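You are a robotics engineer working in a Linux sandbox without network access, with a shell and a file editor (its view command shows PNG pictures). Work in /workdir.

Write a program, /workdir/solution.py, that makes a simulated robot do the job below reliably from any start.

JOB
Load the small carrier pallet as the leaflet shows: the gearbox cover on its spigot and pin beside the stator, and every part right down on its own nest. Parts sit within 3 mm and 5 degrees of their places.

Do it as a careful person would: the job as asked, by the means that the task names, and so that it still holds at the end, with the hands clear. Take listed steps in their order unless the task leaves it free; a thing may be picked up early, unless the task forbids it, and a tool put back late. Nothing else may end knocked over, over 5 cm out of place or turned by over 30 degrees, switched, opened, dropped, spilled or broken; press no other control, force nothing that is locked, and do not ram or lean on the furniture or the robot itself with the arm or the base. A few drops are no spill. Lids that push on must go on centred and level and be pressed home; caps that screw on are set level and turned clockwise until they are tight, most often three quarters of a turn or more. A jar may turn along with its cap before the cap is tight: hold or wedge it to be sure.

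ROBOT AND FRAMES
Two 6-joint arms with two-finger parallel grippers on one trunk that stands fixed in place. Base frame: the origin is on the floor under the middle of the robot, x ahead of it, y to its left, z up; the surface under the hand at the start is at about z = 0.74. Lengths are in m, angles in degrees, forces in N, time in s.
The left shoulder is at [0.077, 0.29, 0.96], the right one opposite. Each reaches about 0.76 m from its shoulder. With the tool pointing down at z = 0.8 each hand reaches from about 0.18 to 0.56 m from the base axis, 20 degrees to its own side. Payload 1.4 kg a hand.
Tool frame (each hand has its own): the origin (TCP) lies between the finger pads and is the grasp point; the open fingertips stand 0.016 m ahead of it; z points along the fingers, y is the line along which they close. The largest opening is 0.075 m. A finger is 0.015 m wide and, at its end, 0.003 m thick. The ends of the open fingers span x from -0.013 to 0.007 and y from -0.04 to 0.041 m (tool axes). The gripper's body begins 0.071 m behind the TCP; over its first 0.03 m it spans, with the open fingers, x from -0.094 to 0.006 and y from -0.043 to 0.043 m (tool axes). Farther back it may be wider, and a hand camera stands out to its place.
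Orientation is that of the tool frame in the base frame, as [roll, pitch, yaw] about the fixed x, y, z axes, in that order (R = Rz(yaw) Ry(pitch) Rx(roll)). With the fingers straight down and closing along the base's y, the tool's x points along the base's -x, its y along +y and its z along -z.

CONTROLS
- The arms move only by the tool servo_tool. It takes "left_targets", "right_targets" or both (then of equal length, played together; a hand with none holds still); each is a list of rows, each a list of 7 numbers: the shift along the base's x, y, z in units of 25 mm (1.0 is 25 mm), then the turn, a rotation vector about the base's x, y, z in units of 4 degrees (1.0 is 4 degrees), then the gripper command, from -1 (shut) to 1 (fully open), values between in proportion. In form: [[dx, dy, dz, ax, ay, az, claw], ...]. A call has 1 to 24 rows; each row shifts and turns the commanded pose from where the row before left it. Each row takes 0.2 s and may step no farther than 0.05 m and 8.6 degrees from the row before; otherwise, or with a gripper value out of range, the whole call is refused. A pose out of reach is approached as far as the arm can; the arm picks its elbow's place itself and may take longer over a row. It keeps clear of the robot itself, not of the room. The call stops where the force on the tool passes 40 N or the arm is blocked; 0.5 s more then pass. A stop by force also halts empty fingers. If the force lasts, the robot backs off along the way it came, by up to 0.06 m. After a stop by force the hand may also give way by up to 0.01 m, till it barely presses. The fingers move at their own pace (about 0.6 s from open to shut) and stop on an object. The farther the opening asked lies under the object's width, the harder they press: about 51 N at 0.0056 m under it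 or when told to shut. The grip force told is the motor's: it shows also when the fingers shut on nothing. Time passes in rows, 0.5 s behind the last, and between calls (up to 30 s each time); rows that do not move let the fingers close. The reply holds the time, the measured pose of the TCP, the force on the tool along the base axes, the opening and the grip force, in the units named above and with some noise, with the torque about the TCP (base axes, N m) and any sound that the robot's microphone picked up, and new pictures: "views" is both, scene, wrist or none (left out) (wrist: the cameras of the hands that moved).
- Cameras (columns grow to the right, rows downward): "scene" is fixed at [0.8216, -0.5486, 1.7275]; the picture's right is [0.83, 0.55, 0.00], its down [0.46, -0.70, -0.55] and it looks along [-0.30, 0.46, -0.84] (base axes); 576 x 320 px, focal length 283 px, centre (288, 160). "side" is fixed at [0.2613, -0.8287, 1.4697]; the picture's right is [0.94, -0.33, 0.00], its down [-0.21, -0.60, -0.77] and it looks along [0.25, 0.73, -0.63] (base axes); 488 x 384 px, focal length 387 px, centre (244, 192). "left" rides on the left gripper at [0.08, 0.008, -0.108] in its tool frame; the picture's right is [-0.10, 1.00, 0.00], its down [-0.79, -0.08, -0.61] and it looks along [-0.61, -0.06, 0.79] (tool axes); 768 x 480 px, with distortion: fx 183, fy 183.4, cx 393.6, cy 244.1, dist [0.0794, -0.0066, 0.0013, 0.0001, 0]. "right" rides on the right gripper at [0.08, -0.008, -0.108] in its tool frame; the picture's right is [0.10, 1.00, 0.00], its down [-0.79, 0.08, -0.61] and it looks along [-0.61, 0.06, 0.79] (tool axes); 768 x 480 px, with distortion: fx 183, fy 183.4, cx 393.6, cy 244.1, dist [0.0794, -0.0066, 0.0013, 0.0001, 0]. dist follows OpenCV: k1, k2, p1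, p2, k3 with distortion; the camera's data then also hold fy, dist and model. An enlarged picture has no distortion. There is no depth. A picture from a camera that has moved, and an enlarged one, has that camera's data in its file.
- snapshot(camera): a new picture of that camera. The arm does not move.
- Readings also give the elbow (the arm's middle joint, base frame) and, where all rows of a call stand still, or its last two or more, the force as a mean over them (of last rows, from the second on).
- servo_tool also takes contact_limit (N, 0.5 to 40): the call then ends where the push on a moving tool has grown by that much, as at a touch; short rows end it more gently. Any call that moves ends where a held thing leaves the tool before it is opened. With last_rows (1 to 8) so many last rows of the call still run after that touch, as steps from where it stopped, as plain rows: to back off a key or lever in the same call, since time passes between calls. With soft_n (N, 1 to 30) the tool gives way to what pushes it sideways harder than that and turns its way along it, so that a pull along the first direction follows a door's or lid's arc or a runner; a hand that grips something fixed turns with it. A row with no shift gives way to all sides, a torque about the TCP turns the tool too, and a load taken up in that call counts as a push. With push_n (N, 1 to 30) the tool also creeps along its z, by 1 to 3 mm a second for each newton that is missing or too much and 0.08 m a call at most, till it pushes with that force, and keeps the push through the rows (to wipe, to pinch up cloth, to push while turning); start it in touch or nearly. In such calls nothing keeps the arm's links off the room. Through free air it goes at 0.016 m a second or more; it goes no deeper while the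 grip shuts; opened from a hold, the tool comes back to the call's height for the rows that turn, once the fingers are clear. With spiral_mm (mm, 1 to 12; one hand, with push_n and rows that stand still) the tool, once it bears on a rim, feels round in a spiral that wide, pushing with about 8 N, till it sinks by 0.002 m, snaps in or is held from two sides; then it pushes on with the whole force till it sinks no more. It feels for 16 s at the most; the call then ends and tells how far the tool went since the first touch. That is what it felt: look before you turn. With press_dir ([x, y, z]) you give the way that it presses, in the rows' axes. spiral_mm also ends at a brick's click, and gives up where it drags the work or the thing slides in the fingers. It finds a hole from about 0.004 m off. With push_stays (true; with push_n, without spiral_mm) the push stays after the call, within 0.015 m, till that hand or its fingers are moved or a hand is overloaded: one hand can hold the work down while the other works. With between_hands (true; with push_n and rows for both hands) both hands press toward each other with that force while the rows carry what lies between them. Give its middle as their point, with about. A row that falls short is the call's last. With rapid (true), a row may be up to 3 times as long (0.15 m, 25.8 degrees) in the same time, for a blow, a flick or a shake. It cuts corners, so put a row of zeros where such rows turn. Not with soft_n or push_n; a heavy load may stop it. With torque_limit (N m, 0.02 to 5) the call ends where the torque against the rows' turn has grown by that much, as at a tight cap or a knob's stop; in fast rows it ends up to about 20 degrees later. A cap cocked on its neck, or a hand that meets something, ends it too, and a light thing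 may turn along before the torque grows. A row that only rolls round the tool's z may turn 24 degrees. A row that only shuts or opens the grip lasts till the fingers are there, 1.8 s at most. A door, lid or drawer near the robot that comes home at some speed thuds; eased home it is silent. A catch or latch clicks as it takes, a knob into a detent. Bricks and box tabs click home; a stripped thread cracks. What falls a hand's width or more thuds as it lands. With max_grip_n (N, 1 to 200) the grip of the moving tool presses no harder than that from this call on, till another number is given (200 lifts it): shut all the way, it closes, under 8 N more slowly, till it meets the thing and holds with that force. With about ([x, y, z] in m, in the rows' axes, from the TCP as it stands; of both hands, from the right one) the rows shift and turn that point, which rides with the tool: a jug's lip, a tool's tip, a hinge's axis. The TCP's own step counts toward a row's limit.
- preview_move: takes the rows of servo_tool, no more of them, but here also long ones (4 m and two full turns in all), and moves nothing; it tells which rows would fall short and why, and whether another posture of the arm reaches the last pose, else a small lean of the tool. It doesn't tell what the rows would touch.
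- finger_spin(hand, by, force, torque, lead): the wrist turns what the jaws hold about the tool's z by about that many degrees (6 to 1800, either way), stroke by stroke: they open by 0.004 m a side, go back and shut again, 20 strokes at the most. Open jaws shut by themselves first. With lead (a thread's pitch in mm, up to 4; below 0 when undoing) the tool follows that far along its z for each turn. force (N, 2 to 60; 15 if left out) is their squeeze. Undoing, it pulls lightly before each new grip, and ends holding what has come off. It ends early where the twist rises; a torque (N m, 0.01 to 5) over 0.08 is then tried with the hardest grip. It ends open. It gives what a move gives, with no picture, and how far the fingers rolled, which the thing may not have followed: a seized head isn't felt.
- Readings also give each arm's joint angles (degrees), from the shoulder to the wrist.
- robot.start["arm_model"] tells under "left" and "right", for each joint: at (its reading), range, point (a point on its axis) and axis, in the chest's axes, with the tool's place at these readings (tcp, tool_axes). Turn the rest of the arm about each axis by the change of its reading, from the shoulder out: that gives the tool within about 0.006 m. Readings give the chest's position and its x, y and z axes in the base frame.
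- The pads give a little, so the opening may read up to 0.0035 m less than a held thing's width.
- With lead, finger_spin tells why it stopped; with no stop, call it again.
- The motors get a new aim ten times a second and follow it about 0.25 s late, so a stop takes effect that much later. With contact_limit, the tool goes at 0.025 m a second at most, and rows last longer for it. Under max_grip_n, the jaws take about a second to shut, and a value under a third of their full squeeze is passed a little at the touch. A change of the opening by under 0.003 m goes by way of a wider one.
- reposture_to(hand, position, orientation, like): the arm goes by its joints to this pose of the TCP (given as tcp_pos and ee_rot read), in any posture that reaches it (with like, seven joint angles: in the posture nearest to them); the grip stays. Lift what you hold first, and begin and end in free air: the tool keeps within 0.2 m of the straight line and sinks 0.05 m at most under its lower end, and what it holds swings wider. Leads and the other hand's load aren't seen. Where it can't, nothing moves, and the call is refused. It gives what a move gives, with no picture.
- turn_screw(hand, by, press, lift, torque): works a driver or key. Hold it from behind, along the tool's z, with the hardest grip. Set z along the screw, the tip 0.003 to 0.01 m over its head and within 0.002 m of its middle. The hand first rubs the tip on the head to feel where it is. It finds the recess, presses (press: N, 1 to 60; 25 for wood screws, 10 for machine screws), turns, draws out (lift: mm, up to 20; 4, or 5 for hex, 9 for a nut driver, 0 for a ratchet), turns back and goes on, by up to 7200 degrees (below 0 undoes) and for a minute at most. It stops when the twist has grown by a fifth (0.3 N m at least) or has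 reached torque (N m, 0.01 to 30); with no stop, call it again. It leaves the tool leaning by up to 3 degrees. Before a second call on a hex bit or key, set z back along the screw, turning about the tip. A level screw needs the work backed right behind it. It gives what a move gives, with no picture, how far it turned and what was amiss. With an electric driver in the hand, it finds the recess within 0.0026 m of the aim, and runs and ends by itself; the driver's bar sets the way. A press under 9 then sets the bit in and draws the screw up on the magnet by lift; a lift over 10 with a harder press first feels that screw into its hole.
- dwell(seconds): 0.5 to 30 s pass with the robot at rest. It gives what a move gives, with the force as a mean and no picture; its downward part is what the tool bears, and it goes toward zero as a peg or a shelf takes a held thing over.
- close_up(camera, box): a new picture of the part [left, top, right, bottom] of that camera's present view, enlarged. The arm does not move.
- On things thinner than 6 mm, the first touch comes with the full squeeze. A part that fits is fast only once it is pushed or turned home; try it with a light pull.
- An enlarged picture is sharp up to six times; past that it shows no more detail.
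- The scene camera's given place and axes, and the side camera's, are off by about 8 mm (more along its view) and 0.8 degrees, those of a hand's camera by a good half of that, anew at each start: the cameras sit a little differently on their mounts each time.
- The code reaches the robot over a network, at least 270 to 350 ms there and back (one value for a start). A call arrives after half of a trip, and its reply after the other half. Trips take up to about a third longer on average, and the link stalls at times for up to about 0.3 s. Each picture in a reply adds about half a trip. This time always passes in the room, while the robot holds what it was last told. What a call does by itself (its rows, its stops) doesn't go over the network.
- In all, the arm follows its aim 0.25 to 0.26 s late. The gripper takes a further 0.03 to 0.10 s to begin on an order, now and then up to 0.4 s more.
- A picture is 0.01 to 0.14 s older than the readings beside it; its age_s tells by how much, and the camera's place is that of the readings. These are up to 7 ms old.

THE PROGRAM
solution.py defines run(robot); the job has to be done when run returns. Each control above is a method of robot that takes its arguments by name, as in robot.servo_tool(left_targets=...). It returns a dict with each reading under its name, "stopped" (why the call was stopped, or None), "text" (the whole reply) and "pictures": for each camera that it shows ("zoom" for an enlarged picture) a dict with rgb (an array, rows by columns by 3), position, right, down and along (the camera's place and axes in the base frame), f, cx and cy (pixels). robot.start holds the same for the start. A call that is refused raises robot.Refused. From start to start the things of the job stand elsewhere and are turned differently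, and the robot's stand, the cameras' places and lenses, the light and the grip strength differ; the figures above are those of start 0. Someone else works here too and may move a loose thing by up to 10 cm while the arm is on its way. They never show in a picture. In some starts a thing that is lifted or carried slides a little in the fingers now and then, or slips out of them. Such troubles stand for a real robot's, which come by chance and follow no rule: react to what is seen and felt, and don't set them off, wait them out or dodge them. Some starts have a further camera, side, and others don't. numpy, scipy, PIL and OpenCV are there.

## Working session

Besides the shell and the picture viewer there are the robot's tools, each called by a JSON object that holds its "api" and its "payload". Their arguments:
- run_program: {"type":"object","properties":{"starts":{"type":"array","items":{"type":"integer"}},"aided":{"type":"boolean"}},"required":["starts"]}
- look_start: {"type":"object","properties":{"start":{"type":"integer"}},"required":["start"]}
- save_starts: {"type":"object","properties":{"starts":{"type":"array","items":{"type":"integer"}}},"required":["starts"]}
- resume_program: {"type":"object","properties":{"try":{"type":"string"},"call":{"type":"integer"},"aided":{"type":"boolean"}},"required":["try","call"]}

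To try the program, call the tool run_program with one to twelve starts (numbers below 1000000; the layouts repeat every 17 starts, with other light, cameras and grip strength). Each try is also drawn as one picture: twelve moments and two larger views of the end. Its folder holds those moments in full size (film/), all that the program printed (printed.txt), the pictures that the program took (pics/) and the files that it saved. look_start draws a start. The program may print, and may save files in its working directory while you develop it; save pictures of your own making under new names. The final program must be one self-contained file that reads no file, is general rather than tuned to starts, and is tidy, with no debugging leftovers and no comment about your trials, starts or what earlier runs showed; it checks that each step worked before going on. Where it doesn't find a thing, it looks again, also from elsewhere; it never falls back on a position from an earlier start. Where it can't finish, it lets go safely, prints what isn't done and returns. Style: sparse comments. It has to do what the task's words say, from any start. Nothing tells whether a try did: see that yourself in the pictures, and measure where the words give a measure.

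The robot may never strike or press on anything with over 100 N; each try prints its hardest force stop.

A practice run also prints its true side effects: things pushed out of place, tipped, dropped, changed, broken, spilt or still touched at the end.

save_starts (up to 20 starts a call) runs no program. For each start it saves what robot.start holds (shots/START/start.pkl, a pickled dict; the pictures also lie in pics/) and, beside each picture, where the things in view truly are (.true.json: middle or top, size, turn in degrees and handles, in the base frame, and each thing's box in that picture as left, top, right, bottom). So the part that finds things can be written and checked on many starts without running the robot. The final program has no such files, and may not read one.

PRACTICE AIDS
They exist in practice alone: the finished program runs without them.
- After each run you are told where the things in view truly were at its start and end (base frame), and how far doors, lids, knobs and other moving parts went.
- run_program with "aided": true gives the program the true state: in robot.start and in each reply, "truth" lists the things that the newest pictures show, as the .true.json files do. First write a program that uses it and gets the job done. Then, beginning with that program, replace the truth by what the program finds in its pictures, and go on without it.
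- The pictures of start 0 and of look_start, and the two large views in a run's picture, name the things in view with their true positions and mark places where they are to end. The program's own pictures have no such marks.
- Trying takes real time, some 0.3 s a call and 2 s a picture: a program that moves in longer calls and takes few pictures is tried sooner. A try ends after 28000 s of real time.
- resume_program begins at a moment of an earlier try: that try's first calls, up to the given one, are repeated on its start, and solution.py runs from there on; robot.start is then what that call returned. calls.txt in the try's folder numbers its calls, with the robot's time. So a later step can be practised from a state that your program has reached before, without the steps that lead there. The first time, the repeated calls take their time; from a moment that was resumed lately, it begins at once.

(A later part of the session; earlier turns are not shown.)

```bash
cd /workdir; cat src/d_view.py src/e_arm.py
```

```text
# ---------------------------------------------------------------- pictures

def camera_pose(picture):
    U, _, V = np.linalg.svd(np.c_[picture["right"], picture["down"], picture["along"]])
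    return pose(U @ V, picture["position"])


def pixels(picture, T, points):
    """Where points show in a camera's whole, perhaps distorted picture."""
    P = apply(inv(T), points)
    xy = P[..., :2] / np.maximum(P[..., 2:], 0.01)
    k1, k2 = picture.get("dist", (0, 0))[:2]
    r2 = np.minimum((xy * xy).sum(-1, keepdims=True), 6)
    return xy * (1 + k1 * r2 + k2 * r2 * r2) * picture["f"] + [picture["cx"], picture["cy"]]


def spread(shift, turn):
    """A pose covariance from standard deviations in mm and degrees."""
    return np.diag(np.r_[np.broadcast_to(shift, 3) * MM, np.broadcast_to(turn, 3) * DEG] ** 2)


def carried(cov, lever):
    """A pose covariance, told about a point that lies `lever` from its own."""
    A = np.eye(6)
    A[:3, 3:] = np.cross(np.eye(3), lever).T
    return A @ cov @ A.T


def lookup(image, uv):
    uv = np.asarray(uv, np.float32)
    flat = uv.reshape(-1, 2)
    padded = np.zeros((len(flat) // 1024 + 1) * 2048, np.float32)
    padded[:flat.size] = flat.ravel()
    values = cv2.remap(image, padded.reshape(-1, 1024, 2), None, cv2.INTER_LINEAR)
    return values.reshape((-1,) + image.shape[2:])[:len(flat)].reshape(uv.shape[:-1] + image.shape[2:])


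class Fit:
    """A pose found in a picture; `match` is the share of the `count` visible edge points that lie on edges."""

    def __init__(self, T, cov, match=0.0, count=0):
        self.T, self.cov, self.match, self.count = T, cov, match, count


class View:
    """A picture without distortion, its camera pose and its edges."""

    def __init__(self, picture, T=None):
        self.T = camera_pose(picture) if T is None else T
        self.f, self.centre = picture["f"], np.array([picture["cx"], picture["cy"]]) - 0.5
        self.rgb = np.asarray(picture["rgb"], np.float32)
        self.size = np.array(self.rgb.shape[1::-1])
        self.free = np.zeros(self.rgb.shape[:2], np.float32)
        self.free[3:-3, 3:-3] = 1
        self.others = []
        r, g, b = cv2.split(np.log(self.rgb + 25))
        self.tone = cv2.merge([cv2.GaussianBlur(c, None, s) for c, s in
                               (((r + g + b) / 3, 0.8), (1.3 * (r - b), 1.2), (1.3 * (2 * g - r - b), 1.2))])
        self.gx, self.gy = [cv2.Sobel(self.tone, -1, k, 1 - k) / 8 for k in (1, 0)]
        power = (self.gx ** 2 + self.gy ** 2).sum(-1)
        self.faint = max(2.2 * np.sqrt(np.percentile(power[::3, ::3], 35)), 0.012)
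        self.grain = cv2.merge([(self.gx ** 2 - self.gy ** 2).sum(-1), 2 * (self.gx * self.gy).sum(-1)])
        self.grain /= (cv2.dilate(power, np.ones((3, 3))) + 2 * self.faint ** 2)[..., None]
        self.busy = cv2.morphologyEx((power > (2 * self.faint) ** 2).astype(np.float32), cv2.MORPH_CLOSE, np.ones((7, 7)))
        self.cast = np.median((r - g)[::4, ::4])
        self.blurred = {}

    def project(self, points):
        P = (points - self.T[:3, 3]) @ self.T[:3, :3]
        return P[..., :2] / np.maximum(P[..., 2:], 1e-3) * self.f + self.centre

    def scale(self, point):
        """Pixels per metre at a point."""
        return self.f / max((point - self.T[:3, 3]) @ self.T[:3, 2], 0.03)

    def cover(self, corners, margin):
        """Leaves the hull of these corners out of all fits."""
        pairs = np.array([a + (b - a) * t for a in corners for b in corners for t in (0, 0.25, 0.5)])
        pairs = pairs[(pairs - self.T[:3, 3]) @ self.T[:3, 2] > 0.02]
        hull = cv2.convexHull(self.project(pairs).round().astype(np.int32))
        cv2.fillConvexPoly(self.free, hull, 0)
        cv2.polylines(self.free, [hull], True, 0, int(2 * margin * self.scale(corners.mean(0))) + 3)

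    def outline(self, shape, T, cut=True):
        """A shape's visible edge points, with their pixels and their normals in the picture."""
        eye = apply(inv(T), self.T[:3, 3])
        points, tangents = shape.edges(eye)
        keep = ~shape.hides(points, eye)
        points, tangents = apply(T, points), tangents @ T[:3, :3].T
        uv = self.project(points)
        # Edges that fall on one another count once.
        cells = np.floor(uv / (0.45 * shape.spacing * MM * self.scale(T[:3, 3]))) @ [1, 1j]
        keep[keep] = np.isin(range(keep.sum()), np.unique(cells[keep], return_index=True)[1])
        if cut:
            keep &= lookup(self.free, uv) > 0.5
            for other, at in self.others:
                if other is not shape:
                    back = inv(at)
                    keep[keep] = ~other.hides(apply(back, points[keep]), apply(back, self.T[:3, 3]))
        along = unit(self.project(points + tangents * 1e-4) - uv)
        self.kept = keep  # DEV
        return points[keep], uv[keep], along[keep, ::-1] * [1, -1]

    def grain_at(self, uv, normals, blur):
        """How well edges of these normals agree with the picture at these pixels."""
        level = max(int(round(2 * np.log2(max(blur, 0.1)))), 0)
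        if level not in self.blurred:
            sigma = 2 ** (level / 2)
            self.blurred[level] = cv2.GaussianBlur(self.grain * self.free[..., None], None, sigma) * np.hypot(sigma, 1)
        c, s = np.moveaxis(lookup(self.blurred[level], uv), -1, 0)
        nx, ny = normals[..., 0], normals[..., 1]
        return np.minimum(c * (nx * nx - ny * ny) + s * 2 * nx * ny, 0.8)

    def motion(self, points, origin):
        """The pixels' derivatives by a pose step about the origin: points x 2 x 6."""
        R = self.T[:3, :3]
        P = (points - self.T[:3, 3]) @ R
        by_shift = (R.T[:2] - (P[:, :2] / P[:, 2:])[..., None] * R.T[2]) * (self.f / P[:, 2, None, None])
        return np.concatenate([by_shift, np.cross((points - origin)[:, None], by_shift)], -1)

    def peaks(self, uv, normals, reach):
        """The strongest edges across each edge point: their offsets in pixels and their weights."""
        s = np.arange(-reach - 1, reach + 2)
        at = uv[:, None] + s[:, None] * normals[:, None]
        gx, gy = lookup(self.gx, at), lookup(self.gy, at)
        across = ((gx * normals[:, :1, None] + gy * normals[:, 1:, None]) ** 2).sum(-1)
        aligned = across / ((gx * gx + gy * gy).sum(-1) + 1e-9)
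        g = np.sqrt(across)
        a, b, c = g[:, :-2], g[:, 1:-1], g[:, 2:]
        weight = ((b > a) & (b >= c)) * b ** 3 / (b ** 3 + (1.3 * self.faint) ** 3) * aligned[:, 1:-1] ** 3
        weight *= lookup(self.free, at)[:, 1:-1]
        offset = s[1:-1] + np.clip(0.5 * (c - a) / np.maximum(2 * b - a - c, 1e-9), -0.5, 0.5)
        best = np.argsort(-weight * b, 1)[:, :5]
        return np.take_along_axis(offset, best, 1), np.take_along_axis(weight, best, 1)

    def refine(self, shape, T, cov, start=None, reach=8):
        """Pulls a shape onto the picture's edges; T and cov are what is known beforehand."""
        fit, known = Fit(T if start is None else start, cov), np.linalg.inv(cov)
        while True:
            points, uv, normals = self.outline(shape, fit.T)
            if len(points) < 12:
                return Fit(T, cov)
            J = np.einsum("ni,nij->nj", normals, self.motion(points, fit.T[:3, 3]))
            offset, weight = self.peaks(uv, normals, int(reach) + 1)
            pull, step = known @ difference(T, fit.T), np.zeros(6)
            for sigma in np.geomspace(reach / 2, max(reach / 5, 0.7), 6):
                like = weight * np.exp(-0.5 * ((offset - (J @ step)[:, None]) / sigma) ** 2)
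                share = like / (like.sum(1, keepdims=True) + 0.3) / (1.5 * sigma) ** 2
                H = (J.T * share.sum(1)) @ J + known
                step = np.linalg.solve(H, J.T @ (share * offset).sum(1) + pull)
            miss = offset - (J @ step)[:, None]
            match = (weight * np.exp(-0.5 * (miss / 1.2) ** 2)).max(1).mean()
            fit = Fit(nudged(fit.T, step), np.linalg.inv(H), match, len(points))
            if reach <= 2.5:
                return fit
            reach = max(reach * 0.6, 2.5)

    def search(self, shape, T, cov, tries=3):
        """Finds a shape anywhere within what cov allows, by sliding it over the picture first."""
        points, uv, normals = self.outline(shape, T)
        if len(points) < 12:
            return Fit(T, cov)
        thin = slice(None, None, len(points) // 300 + 1)
        M = self.motion(points[thin], T[:3, 3])
        _, sizes, ways = np.linalg.svd(M.reshape(-1, 6) @ np.linalg.cholesky(cov) / np.sqrt(len(M)), full_matrices=False)
        pitch = np.clip(np.sqrt(sizes[0] * sizes[1]) / 7, 1.5, 4)
        pitch = max(pitch, (sizes[:3].prod() / 30) ** (1 / 3))
        counts = (2.8 * sizes[:3] / pitch / [1, 1, 1.5]).astype(int)
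        grid = np.stack(np.meshgrid(*[np.linspace(-2.8, 2.8, 2 * n + 1) * (n > 0) for n in counts]), -1).reshape(-1, 3)
        grid = grid[norm(grid) < 3.3]
        steps = grid @ ways[:3] @ np.linalg.cholesky(cov).T
        moved = uv[thin] + np.einsum("nij,kj->kni", M, steps, optimize=True)
        score = self.grain_at(moved, normals[thin], pitch * 0.7).mean(1) - 0.002 * norm(grid) ** 2
        fits, top = [], score.max()
        while len(fits) < tries and score.max() >= top - 0.35 * abs(top):
            k = score.argmax()
            fits.append(self.refine(shape, T, cov, nudged(T, steps[k]), max(2 * pitch, min(2 * sizes[3], 12), 5)))
            score[norm((grid - grid[k]) * sizes[:3]) < 3 * pitch] = -9
        return max(fits, key=lambda fit: fit.match)


# --------------------------------------------------------------------- arms

WIDEST = 75 * MM
STIFFNESS = np.array([80, 80, 80, 10, 10, 10.0])
DRAG = np.array([0.6, 0.25, 0.65, 1.1, 1.1, 0.8]) * DEG
SAG = np.array([0, 0.25, 0.25, 0, 0, 0]) * DEG
KICKS = np.array([-0.1, 0.7, 0.3, 0.4, 0.5, 0.6]) * DEG
PLAY = 0.18 * DEG
BODY = np.array([[x, y, z] for x in (-94, 6) for y in (-50, 50) for z in (-71, -101)]) * MM


class Hitch(Exception):
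    """A step did not go as planned."""


class Stuck(Hitch):
    """Trying the same step again would not help."""


class Arm:
    """One arm, with a running estimate of how its true pose differs from its readings."""

    def __init__(self, robot, side):
        self.robot, self.side = robot, side
        self.lens, self.q = robot.start["pictures"][side], np.zeros(6)
        self.read(robot.start)
        self.aim, self.adrift, self.opening, self.load = self.motors, False, WIDEST, None
        self.given_mount = inv(forward(side, self.motors)) @ camera_pose(self.lens)
        # Joint offsets, flex per torque, the shoulder's pose, the camera's mount.
        self.x = np.r_[np.zeros(6), np.array([0.15, -0.3, 0.7, 1.1]) * DEG, np.zeros(12)]
        self.P = np.diag(np.r_[np.array([2, 3, 3, 3, 2, 2, 0.2, 0.3, 0.8, 0.8]) * DEG, np.array([15, 15, 6]) * MM,
                               np.array([0.7, 1, 1.5]) * DEG, np.full(3, 4 * MM), np.full(3, 0.4 * DEG)] ** 2)
        self.kicks = np.tile(KICKS, (2, 1))

    def read(self, reply):
        R = Rotation.from_euler("xyz", reply[self.side + "_ee_rot"], degrees=True).as_matrix()
        self.angles = reply[self.side + "_joint angles"]
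        j, sign = np.radians(self.angles), -1 if self.side == "left" else 1
        q = np.array([sign * j[0], j[1], j[3], j[4], sign * (j[5] - np.pi / 2), sign * j[6]])
        weights = np.repeat([5.0, 1.0], 3)
        J = jacobian(self.side, q) * weights[:, None]
        miss = weights * difference(pose(R, reply[self.side + "_tcp_pos"]), forward(self.side, q))
        self.follow(q + np.linalg.solve(J.T @ J + np.eye(6), J.T @ miss))
        self.width = reply[self.side + "_width"]

    def follow(self, motors):
        """The first joint has play, so its link trails the motor."""
        self.motors, self.q = motors, np.r_[np.clip(self.q[0], motors[0] - PLAY, motors[0] + PLAY), motors[1:]]

    # The model of the true pose.

    def torques(self, q):
        """What the load, a force at a point of the tool, puts on the joints."""
        return self.load[0] @ jacobian(self.side, q, self.load[1])[:3] if self.load else np.zeros(6)

    def bends(self, q, x):
        return x[:6] + np.r_[0, x[6:10], 0] * (weight_torques(self.side, q) + self.torques(q))

    def base(self, x):
        return nudged(pose(p=shoulder(self.side)), x[10:16]) @ pose(p=-shoulder(self.side))

    def tool(self, q=None, x=None):
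        q, x = self.q if q is None else q, self.x if x is None else x
        return self.base(x) @ forward(self.side, q + self.bends(q, x))

    def mount(self, x=None):
        return nudged(self.given_mount, (self.x if x is None else x)[16:])

    def camera(self, q=None, x=None):
        return self.tool(q, x) @ self.mount(x)

    def solve(self, T):
        true = inverse(self.side, inv(self.base(self.x)) @ T)
        return true - self.bends(true - self.bends(true, self.x), self.x)

    def posture(self, T):
        q = self.solve(T)
        q += max(STRAIGHTEST - q[2], 0) * np.array([0, -0.5, 1, -0.5, 0, 0])
        return np.clip(q, Q_MIN + 2 * DEG, Q_MAX - 2 * DEG)

    def learn(self, view, shape, T, cov, camera=None, least=0.35):
        """Finds a shape whose pose is T within cov, and corrects the model by where it shows."""
        camera = camera or (lambda x: self.camera(view.q, x))

        def slopes(x):
            now = camera(x)
            return np.array([difference(now @ inv(camera(x + e)) @ T, T) for e in np.eye(len(x)) * 1e-5]).T / 1e-5

        view.T = camera(self.x)
        J = slopes(self.x)
        cov = cov + carried(spread(0.4, 0.1), T[:3, 3] - view.T[:3, 3])
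        fit = view.search(shape, T, J @ self.P @ J.T + cov)
        if fit.match < least or fit.count < 0.07 * len(shape.points):
            return Fit(T, cov, 0, fit.count)
        fit = view.refine(shape, fit.T, spread(30, 20), reach=2.5)
        seen, x = inv(view.T) @ fit.T, self.x
        for _ in range(3):
            J = slopes(x)
            gain = self.P @ J.T @ np.linalg.inv(J @ self.P @ J.T + cov + 4 * fit.cov)
            x = self.x + gain @ (difference(camera(x) @ seen, T) + J @ (x - self.x))
        self.x, self.P = x, self.P - gain @ J @ self.P
        self.P = (self.P + self.P.T) / 2
        view.T = camera(x)
        return Fit(view.T @ seen, fit.cov, fit.match, fit.count)

    def learn_fingers(self):
        self.grip(WIDEST)
        shape = fingers_shape(self.width)
        view = self.look(apply(self.tool(), shape.points[shape.points[:, 2] > -0.03]), 0.012, masked=False)
        return self.learn(view, shape, np.eye(4), spread(0.3, 0.2), self.mount)

    def look(self, points=None, margin=0.01, masked=True):
        """An enlarged picture from the hand's camera, of these points or else of all before the fingers."""
        centre = np.array([self.lens["cx"], self.lens["cy"]])
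        low, high = centre + [-225, -230], centre + [225, 55]
        if points is not None:
            around = np.asarray(points)[:, None] + np.vstack([np.eye(3), -np.eye(3)]) * margin
            uv = pixels(self.lens, self.camera(), around.reshape(-1, 3))
            low = np.clip(uv.min(0), centre + [-300, -240], centre + [170, 60])
            high = np.clip(uv.max(0), np.maximum(low + [70, 45], centre + [-170, -170]), centre + [300, 130])
        picture = self.robot.close_up(camera=self.side, box=[int(v) for v in (*low, *high)])["pictures"]["zoom"]
        miss = difference(camera_pose(picture) @ inv(self.given_mount), forward(self.side, self.motors))
        J = jacobian(self.side, self.q)
        self.follow(self.motors + np.linalg.solve(J.T @ J + 1e-4 * np.eye(6), J.T @ miss))
        view = View(picture, self.camera())
        view.q, view.picture = self.q, picture
        if masked:
            finger = np.vstack([FINGER, [[-8, 3.5, 15], [-75, 0, -62], [-75, 22, -62], [8, 24, -66], [8, 0, -66]]]) * MM
            for corners in BODY, *[(finger + [0, self.width / 2, 0]) * [1, side, 1] for side in (-1, 1)]:
                view.cover(apply(self.tool(), corners), 1.2 * MM)
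        return view

    # Moving.

    def resting(self, q):
        """The aim at which the joints' springs just carry a posture."""
        return q - SAG - self.torques(q) / STIFFNESS

    def drag(self, q):
        """How far friction keeps the joints behind their aims."""
        return DRAG + np.array([0, 0.135, 0.135, 0.25, 0.25, 0]) * DEG * abs(weight_torques(self.side, q) + self.torques(q))

    def anchor(self):
        """Rows are only steps, so after a stop the aim is set outright, which is refused near things."""
        aim = np.clip(self.resting(self.motors), Q_MIN, Q_MAX)
        T = forward(self.side, aim)
        with suppress(self.robot.Refused):
            self.read(self.robot.reposture_to(hand=self.side, position=T[:3, 3].tolist(), like=list(self.angles),
                                              orientation=Rotation.from_matrix(T[:3, :3]).as_euler("xyz", True).tolist()))
            self.aim, self.adrift = aim, False
        if self.adrift: print("  adrift")  # DEV

    def rows(self, aims):
        poses = [forward(self.side, q) for q in aims]
        return np.array([difference(b, a) for a, b in zip(poses, poses[1:])]) / np.repeat([0.025, 4 * DEG], 3)

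    def play(self, aims):
        """Sends joint aims as rows; tells whether they all ran."""
        if self.adrift:
            self.anchor()
        path, claw = [self.aim], min(2 * self.opening / WIDEST - 1, 1)
        for q in np.clip(aims, Q_MIN, Q_MAX):
            length = norm(self.rows([path[-1], q]).reshape(2, 3)).max()
            path += list(np.linspace(path[-1], q, int(length / 5.5) + 2)[1:])
        for first in range(0, len(path) - 1, 24):
            batch = path[first:first + 25]
            reply = self.robot.servo_tool(**{self.side + "_targets": [[*row, claw] for row in self.rows(batch).tolist()]}, rapid=True)
            self.read(reply)
            stopped = bool(reply["stopped"]) or "out of reach" in reply["text"]
            if stopped: print("STOP", reply["stopped"], self.q / DEG)  # DEV
            self.aim = self.motors if stopped else batch[-1]
            self.adrift |= stopped
            if self.load and not self.opening and self.width < 2 * MM:
                raise Hitch("it slipped out of the fingers")
            if stopped:
                return False
        return True

    def glide(self, corners, pace):
        """Moves through joint postures, aiming past them by what friction and the load take."""
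        path = [self.q]
        for q in corners:
            step = difference(forward(self.side, q), forward(self.side, path[-1]))
            n = int(max(norm(step[:3]), 0.25 * norm(step[3:]), 0.3 * abs(q - path[-1]).max()) / pace) + 1
            path += list(np.linspace(path[-1], q, n + 1)[1:])
        path = np.array(path[:-1] + [0.3 * path[-2] + 0.7 * path[-1], path[-1]])
        way = np.diff(path, axis=0)
        way = np.clip(way / (0.05 * abs(way).max(1, keepdims=True) + 1e-9), -1, [1, 0.65, 0.75, 1, 1, 1])
        self.P[range(6), range(6)] += (0.07 * DEG) ** 2
        aims = [self.resting(q) + self.drag(q) * lead for q, lead in zip(path[1:], way)]
        for first in range(0, len(aims), 21):
            batch = aims[first:first + 21]
            if not self.play(batch + 2 * batch[-1:] + [self.resting(path[first + len(batch)])]):
                return False
        return True

    def slide(self, T, pace=0.008):
        """Moves the tool in a straight line."""
        start = self.tool()
        step = difference(T, start)
        shares = np.linspace(0, 1, int(norm(step[:3]) / 0.025) + 2)[1:]
        return self.glide([self.posture(nudged(start, step * share)) for share in shares], pace)

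    def settle(self, T, point=(0, 0, 0), within=(0.7, 0.7, 1.5, 1, 1, 1), tries=18):
        """Taps the joints until a point of the tool is within so many mm and degrees of where T has it."""
        scale = np.array(within) * np.repeat([MM, DEG], 3)
        ease = np.array([0.2, 0.4, 0.25, 0.6, 0.6, 0.8]) * DEG * 4
        gain, stops = np.array([0.15, 0.45, 0.45, 0.45, 0.45, 0.45]) * DEG, 0
        for n in range(tries + 1):
            miss = difference(T @ pose(p=point), self.tool() @ pose(p=point)) / scale
            if abs(miss).max() < max(n / 6, 1) or n == tries:
                if n > 7: print("  settle", n, miss * within)  # DEV
                return abs(miss).max()
            J = jacobian(self.side, self.q, point) / scale[:, None]
            step = np.linalg.solve(J.T @ J + np.diag(ease ** -2), J.T @ miss)
            step *= norm((J * step).T) > 0.35
            before, sign, which = self.q, np.sign(step), ((step > 0) * 1, range(6))
            rest = self.resting(before + step)
            edge = rest + sign * (self.drag(before) + self.kicks[which])
            tap, rest = edge + np.clip(1.5 * step, -1.5 * DEG, 1.5 * DEG), rest + 0.3 * (self.kicks[1] - self.kicks[0])
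            tap[0] = rest[0] = edge[0]
            if not self.play([tap, rest]):
                self.kicks, stops = np.minimum(self.kicks, KICKS), stops + 1
                if stops > 2:
                    raise Hitch("the arm is held up")
                continue
            print("      tap", step / DEG, (self.q - before) / DEG, self.kicks[which] / DEG)  # DEV
            short = abs(step) - (self.q - before) * sign
            self.kicks[which] += abs(sign) * np.clip(short / (abs(step) + 0.1 * DEG), -1.5, 1) * gain
            self.kicks = np.clip(self.kicks, -2.5 * gain, 7 * gain)

    def grip(self, opening):
        if opening != self.opening:
            self.opening = opening
            self.play([self.aim] * 3)
```

```bash
cd /workdir; cat src/f_find.py src/g_plan.py
```

```text
# ------------------------------------------------------------------ finding

def grid(x0, x1, y0, y1, pitch):
    x, y = np.meshgrid(np.arange(x0, x1, pitch), np.arange(y0, y1, pitch))
    return np.stack([x, y, 0 * x], -1)


def levelled(T, z=TABLE):
    return pose(rz(yaw_of(T)), [*T[:2, 3], z])


def rails_pose(pictures):
    """Roughly where the pallet's yellow rails are, from pairs of a picture and its camera's pose."""
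    pitch = 0.005
    plane = grid(-0.3, 1.2, -1.1, 1.1, pitch) + UP * (TABLE + 0.014)
    yellow = np.zeros(plane.shape[:2], np.float32)
    for picture, T in pictures:
        r, g, b = cv2.split(np.log(np.asarray(picture["rgb"], np.float32) + 10))
        mask = (np.minimum(r, g) - b > 0.5) & (abs(r - g - 0.15) < 0.3) & (r > 4.4)
        yellow += lookup(mask.astype(np.float32), pixels(picture, T, plane))
    yellow = np.sqrt(cv2.GaussianBlur(yellow, None, 2))
    best = (-1, None)
    for yaw in np.arange(-90, 90, 3) * DEG:
        x, y, _ = np.moveaxis(grid(-0.27, 0.271, -0.27, 0.271, pitch) @ rz(yaw) / MM, -1, 0)
        rails = sum((x > a) & (x < b) & (y > c) & (y < d) for a, b, c, d in RAILS).astype(np.float32)
        rails = cv2.GaussianBlur(rails, None, 2) - cv2.GaussianBlur(rails, None, 8)
        score = cv2.filter2D(yellow, -1, rails / abs(rails).sum())
        if score.max() > best[0]:
            best = (score.max(), levelled(pose(rz(yaw), plane.reshape(-1, 3)[score.argmax()])))
    return best[1]


def looks_right(view, thing, T):
    """Whether the colours fit: seals and windings are red, and a shaft's end is not."""
    def redness(radius, z):
        ring = np.array([radius * heading(a) + z * UP for a in np.arange(0, 360, 15) * DEG])
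        uv = view.project(apply(T, ring))
        r, g, _ = np.log(lookup(view.rgb, uv)[lookup(view.free, uv) > 0.5] + 10).T
        return np.percentile(r - g, 65) - view.cast if len(r) else np.nan

    if thing.red:
        return not redness(thing.red, thing.height) < 0.3
    return not redness(0.75 * thing.core, 0.6 * thing.height) > 0.5


def credit(view, thing, fit):
    """A fit's match, lessened where little of the thing shows or its colours are wrong."""
    whole = len(view.outline(thing.shape, fit.T, cut=False)[0])
    return fit.match * min(fit.count / max(whole, 120) / 0.65, 1) * looks_right(view, thing, fit.T)


def track(view, thing, guesses):
    """The best fit round a series of guessed poses with their covariances; a good one ends the series."""
    best = Fit(*guesses[0])
    for T, cov in guesses:
        best = max(best, view.search(thing.shape, T, cov), key=lambda fit: fit.match)
        if best.match > 0.92 * thing.usual:
            break
    return best


def detect(view, thing, places, tilts):
    """The best fit of a thing at one of these tilts on a grid of places."""
    stances = thing.stances(tilts)
    step = 2 if len(stances) > 1 else 1
    places = places[::step, ::step].reshape(-1, 3)
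    middles = places + apply(stances[0], UP * 0.55 * thing.height)
    busy = cv2.blur(view.busy, (9, 9)) * view.free
    around = [0.7 * thing.core * heading(a) for a in np.arange(0, 360, 45) * DEG]
    keep = np.mean([lookup(busy, view.project(middles + off)) for off in around], 0) > (0.55 if thing.core > 0.04 else 0.2)
    keep &= norm(places - view.T[:3, 3]) < 0.6
    for shape, T in view.others:
        keep[keep] = ~shape.hides(apply(inv(T), middles[keep]), apply(inv(T), view.T[:3, 3]))
    places, found = places[keep], []
    cells = np.floor(places[:, 0] / 0.08) * 1000 + np.floor(places[:, 1] / 0.08)
    for cell in np.unique(cells):
        here = places[cells == cell]
        centre = here.mean(0)
        for stance in stances:
            points, _, normals = view.outline(thing.shape, shifted(stance, centre), cut=False)
            thin = slice(None, None, len(points) // 140 + 1)
            uv = view.project(points[thin] + (here - centre)[:, None])
            score = view.grain_at(uv, normals[thin], view.scale(centre) * (2 if len(stances) > 1 else 1.2) * MM).mean(1)
            found.append((score.max(), shifted(stance, here[score.argmax()])))
    best = Fit(None, None)
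    for _, T in sorted(found, key=lambda pair: -pair[0])[:6]:
        fit = view.refine(thing.shape, T, spread(6, 7 if any(tilts) else (1, 1, 4)), reach=4)
        fit.match = credit(view, thing, fit)
        best = max(best, fit, key=lambda f: f.match)
    return best


# ----------------------------------------------------------------- planning

PINCH = np.array([0, 0, 10]) * MM
TURNS = np.arange(0, 360, 5) * DEG
REGRASP = 5
FARTHEST = 0.716
TABLE_HALF = np.array([0.35, 0.61])
Move = namedtuple("Move", "cost arm grasp grip target")


def hand_spheres(width):
    corners = np.array([(8, 0, -45), (8, 0, 0), (8, 21, -50), (8, 6.4, -14), (7, 2, 15.5), (-8, 2.5, 15), (-68, 3, -54), (-25, 16, -50)])
    finger = np.vstack([np.linspace(a, b, n, endpoint=False) for a, b, n in zip(corners, corners[1:], (2, 1, 3, 3, 2, 9, 2))])
    fingers = [(x, side * (y + width / 2 / MM), z, 0) for side in (-1, 1) for x, y, z in [*finger, (-14, 10, -30)]]
    body = [(x, y, -79, 12) for x in (-86, -58, -30, -2) for y in (-36, -12, 12, 36)] + [(-2, y, -97, 12) for y in (-30, 0, 30)]
    rest = [(-44, 0, -130, 38), (-44, 0, -170, 38), (15, 0, -140, 14), (40, 0, -135, 12), (65, 0, -128, 12), (88, 0, -118, 21)]
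    return np.array(fingers + body + rest) * MM


def clearance(poses, spheres, obstacles, floor=TABLE):
    """How far spheres carried at each of these poses stay from the obstacles and the table."""
    points = np.einsum("nij,mj->nmi", poses[:, :3, :3], spheres[:, :3]) + poses[:, None, :3, 3]
    gaps = np.minimum(points[..., 2] - floor + 0.01 * (spheres[:, 3] == 0), 0.1)
    for shape, T in obstacles:
        local = apply(inv(T), points)
        near = ((local > shape.points.min(0) - [0.06, 0.06, 0.3]) & (local < shape.points.max(0) + 0.06)).all(-1)
        gaps[near] = np.minimum(gaps[near], shape.distance(local[near]))
    return (gaps - spheres[:, 3]).min(1)


def opening_for(grip):
    offset, _, width = grip
    return min(width + (30 if offset else 18) * MM, WIDEST)


def grasp_pose(part, grip, tilt):
    """The tool's pose in the part's frame; a finger in the bore is centred there."""
    offset, lowest, _ = grip
    ahead = 0
    if offset:
        lowest += 0.006 * np.clip((tilt / DEG - 40) / 15, 0, 1)
        ahead = 0.5 * (part.height + 0.002 - lowest) * np.tan(tilt) - 0.006 * np.sin(tilt)
    z = lowest + 0.007 * abs(np.sin(tilt)) + 0.006 * np.cos(tilt)
    return pose(tool_axes(0, tilt), [ahead, offset, z]) @ pose(p=-PINCH)


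class Grasps:
    """All ways to hold a part, by grip, tilt and turn."""

    def __init__(self, part):
        turns = np.array([pose(rz(a)) for a in TURNS])
        self.part, self.lying = part, tilt_of(part.T) > 55 * DEG
        tilts = (np.r_[-105:-70:15, 45:70:5, 75:110:15] if self.lying else np.r_[-25:70:5]) * DEG
        self.poses = np.array([[turns @ grasp_pose(part, grip, tilt) for tilt in tilts] for grip in part.grips])
        hand = hand_spheres(0)
        gap = clearance(self.poses.reshape(-1, 4, 4), hand[hand[:, 3] > 0], [(part.shape, np.eye(4))], floor=-1)
        self.allowed = gap.reshape(self.poses.shape[:3]) > 0.003
        for allowed, offset in zip(self.allowed, part.grips[:, 0]):
            if offset:
                # The outer finger belongs well between two lugs.
                outer = TURNS + np.sign(offset) * np.pi / 2
                apart = np.min([abs(wrap(outer - bearing_of(lug))) for lug in STATOR_LUGS], 0)
                allowed &= apart > 32 * DEG
                allowed[tilts < 0] = False

    def costs(self, arm, T, obstacles):
        """How awkward each grasp is with the part at T; infinite where it is impossible."""
        tools = T @ self.poses
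        typical = np.array([0, 65, 55, 15, 0, 0]) * DEG
        q = inverse(arm.side, inv(arm.base(arm.x)) @ tools) - arm.bends(typical, arm.x)
        room = np.minimum(q - Q_MIN, Q_MAX - q) / DEG
        room[..., 2] = (q[..., 2] - STRAIGHTEST) / DEG
        cost = ((np.array([8, 8, 13, 8, 8, 8]) / np.maximum(room, 1)) ** 2).sum(-1)
        cost += (q[..., 5] / 3) ** 2 + (q[..., 4] / 1.2) ** 2
        cost += (np.arccos(np.clip(-tools[..., 2, 2], -1, 1)) / np.where(tools[..., 2, 0] > 0, 0.4, 0.7)) ** 2
        cost[(room.min(-1) < 4) | ~self.allowed | (tools[..., 2, 2] > -0.35) | (abs(tools[..., 2, 1]) > 0.5)] = np.inf
        for k, grip in enumerate(self.part.grips):
            fine = np.isfinite(cost[k])
            gap = clearance(tools[k][fine], hand_spheres(opening_for(grip)), obstacles)
            cost[k][fine] += np.where(gap > 0.002, (0.012 / np.maximum(gap, 0.002)) ** 2, np.inf)
            cost[k] += 1.5 * (grip[2] != self.part.grips[0, 2])
        return cost


def best_of(costs):
    index = np.unravel_index(costs.argmin(), costs.shape)
    return costs[index], index


def any_turn(costs):
    """The costs with the part turned by each of TURNS, along a new first axis."""
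    return np.array([np.roll(costs, -k, -1) for k in range(len(TURNS))])


def plan_move(part, arms, pallet, obstacles, aside=False):
    """The next move of a part: onto its nest if one grasp serves, else to a place for a new grasp."""
    grasps, nest = Grasps(part), pallet @ part.nest
    here = {arm: grasps.costs(arm, part.T, obstacles) for arm in arms}
    there = {arm: grasps.costs(arm, nest, obstacles) for arm in arms}
    moves = [Move(np.inf, None, None, None, None)]

    def consider(arm, costs, targets):
        cost, (turn, *index) = best_of(here[arm] + costs)
        moves.append(Move(cost, arm, grasps.poses[tuple(index)], part.grips[index[0]], targets[turn]))

    for arm in [] if aside else arms:
        consider(arm, there[arm][None] if part.period else any_turn(there[arm]), [nest @ pose(rz(a)) for a in TURNS])
    ideal = min(c.min() for c in here.values()) + min(c.min() for c in there.values())
    if min(move.cost for move in moves) > ideal + REGRASP + 2:
        skin, stance = part.shape.skin(), part.stance(part.T[:3, :3]) if grasps.lying else np.eye(4)
        ends = {arm: there[arm] if part.period else there[arm].min(-1, keepdims=True) for arm in arms}
        for spot in grid(-0.28, 0.11, -0.54, 0.55, 0.06).reshape(-1, 3):
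            T = pallet @ pose(p=spot)
            way = norm(T[:3, 3] - part.T[:3, 3]) + norm(T[:3, 3] - nest[:3, 3])
            if way > norm(part.T[:3, 3] - nest[:3, 3]) + (0.3 if grasps.lying else 0.7):
                continue
            turned = np.array([T @ pose(rz(a)) @ stance for a in TURNS[::6 if grasps.lying else 1]])
            gaps = clearance(turned, skin, obstacles, floor=0)
            gaps[[(abs(apply(inv(pallet) @ S, skin[:, :3])[:, :2]) > TABLE_HALF).any() for S in turned]] = 0
            if gaps.max() < 0.015:
                continue
            at = {arm: np.array([grasps.costs(arm, S, obstacles) for S in turned]) if grasps.lying
                  else any_turn(grasps.costs(arm, T, obstacles)) for arm in arms}
            onward = np.min([(at[arm] + ends[arm]).min((1, 2, 3)) for arm in arms], 0)
            onward = np.minimum(onward, onward.min() + 2 * REGRASP) + REGRASP + 3 * way
            onward += np.where(gaps > 0.015, (0.025 / np.maximum(gaps, MM)) ** 2, np.inf)
            for arm in arms:
                consider(arm, at[arm] + onward[:, None, None, None], turned)
    move = min(moves, key=lambda move: move.cost)
    print("plan", part.name, "%.1f/%.1f here %.1f" % (move.cost, ideal, min(c.min() for c in here.values())), *([move.arm.side, "tilt %.0f" % (180 - tilt_of(move.grasp) / DEG), move.grip[::2] / MM, np.r_[apply(inv(pallet), move.target[:3, 3]) / MM, yaw_of(inv(pallet) @ move.target) / DEG].round(), *[move.arm.solve(T @ move.grasp) // DEG for T in (part.T, move.target)]] if move.arm else []))  # DEV
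    return move


def hook_pose(part, T, arm, roll):
    """Shut fingers reaching over the near rim into the bore, as steeply as the arm's length allows."""
    outward = bearing_of(T[:3, 3] - shoulder(arm.side))
    for tilt in np.arange(30, 66) * DEG:
        tip = apply(T, UP * (part.height - 0.4 * part.bore)) - heading(outward) * 0.15 * part.bore
        tool = pose(tool_axes(outward, tilt) @ rz(roll), tip) @ pose(p=-UP * 0.016)
        if arm.solve(tool)[2] > STRAIGHTEST + 10 * DEG:
            break
    return tool
```

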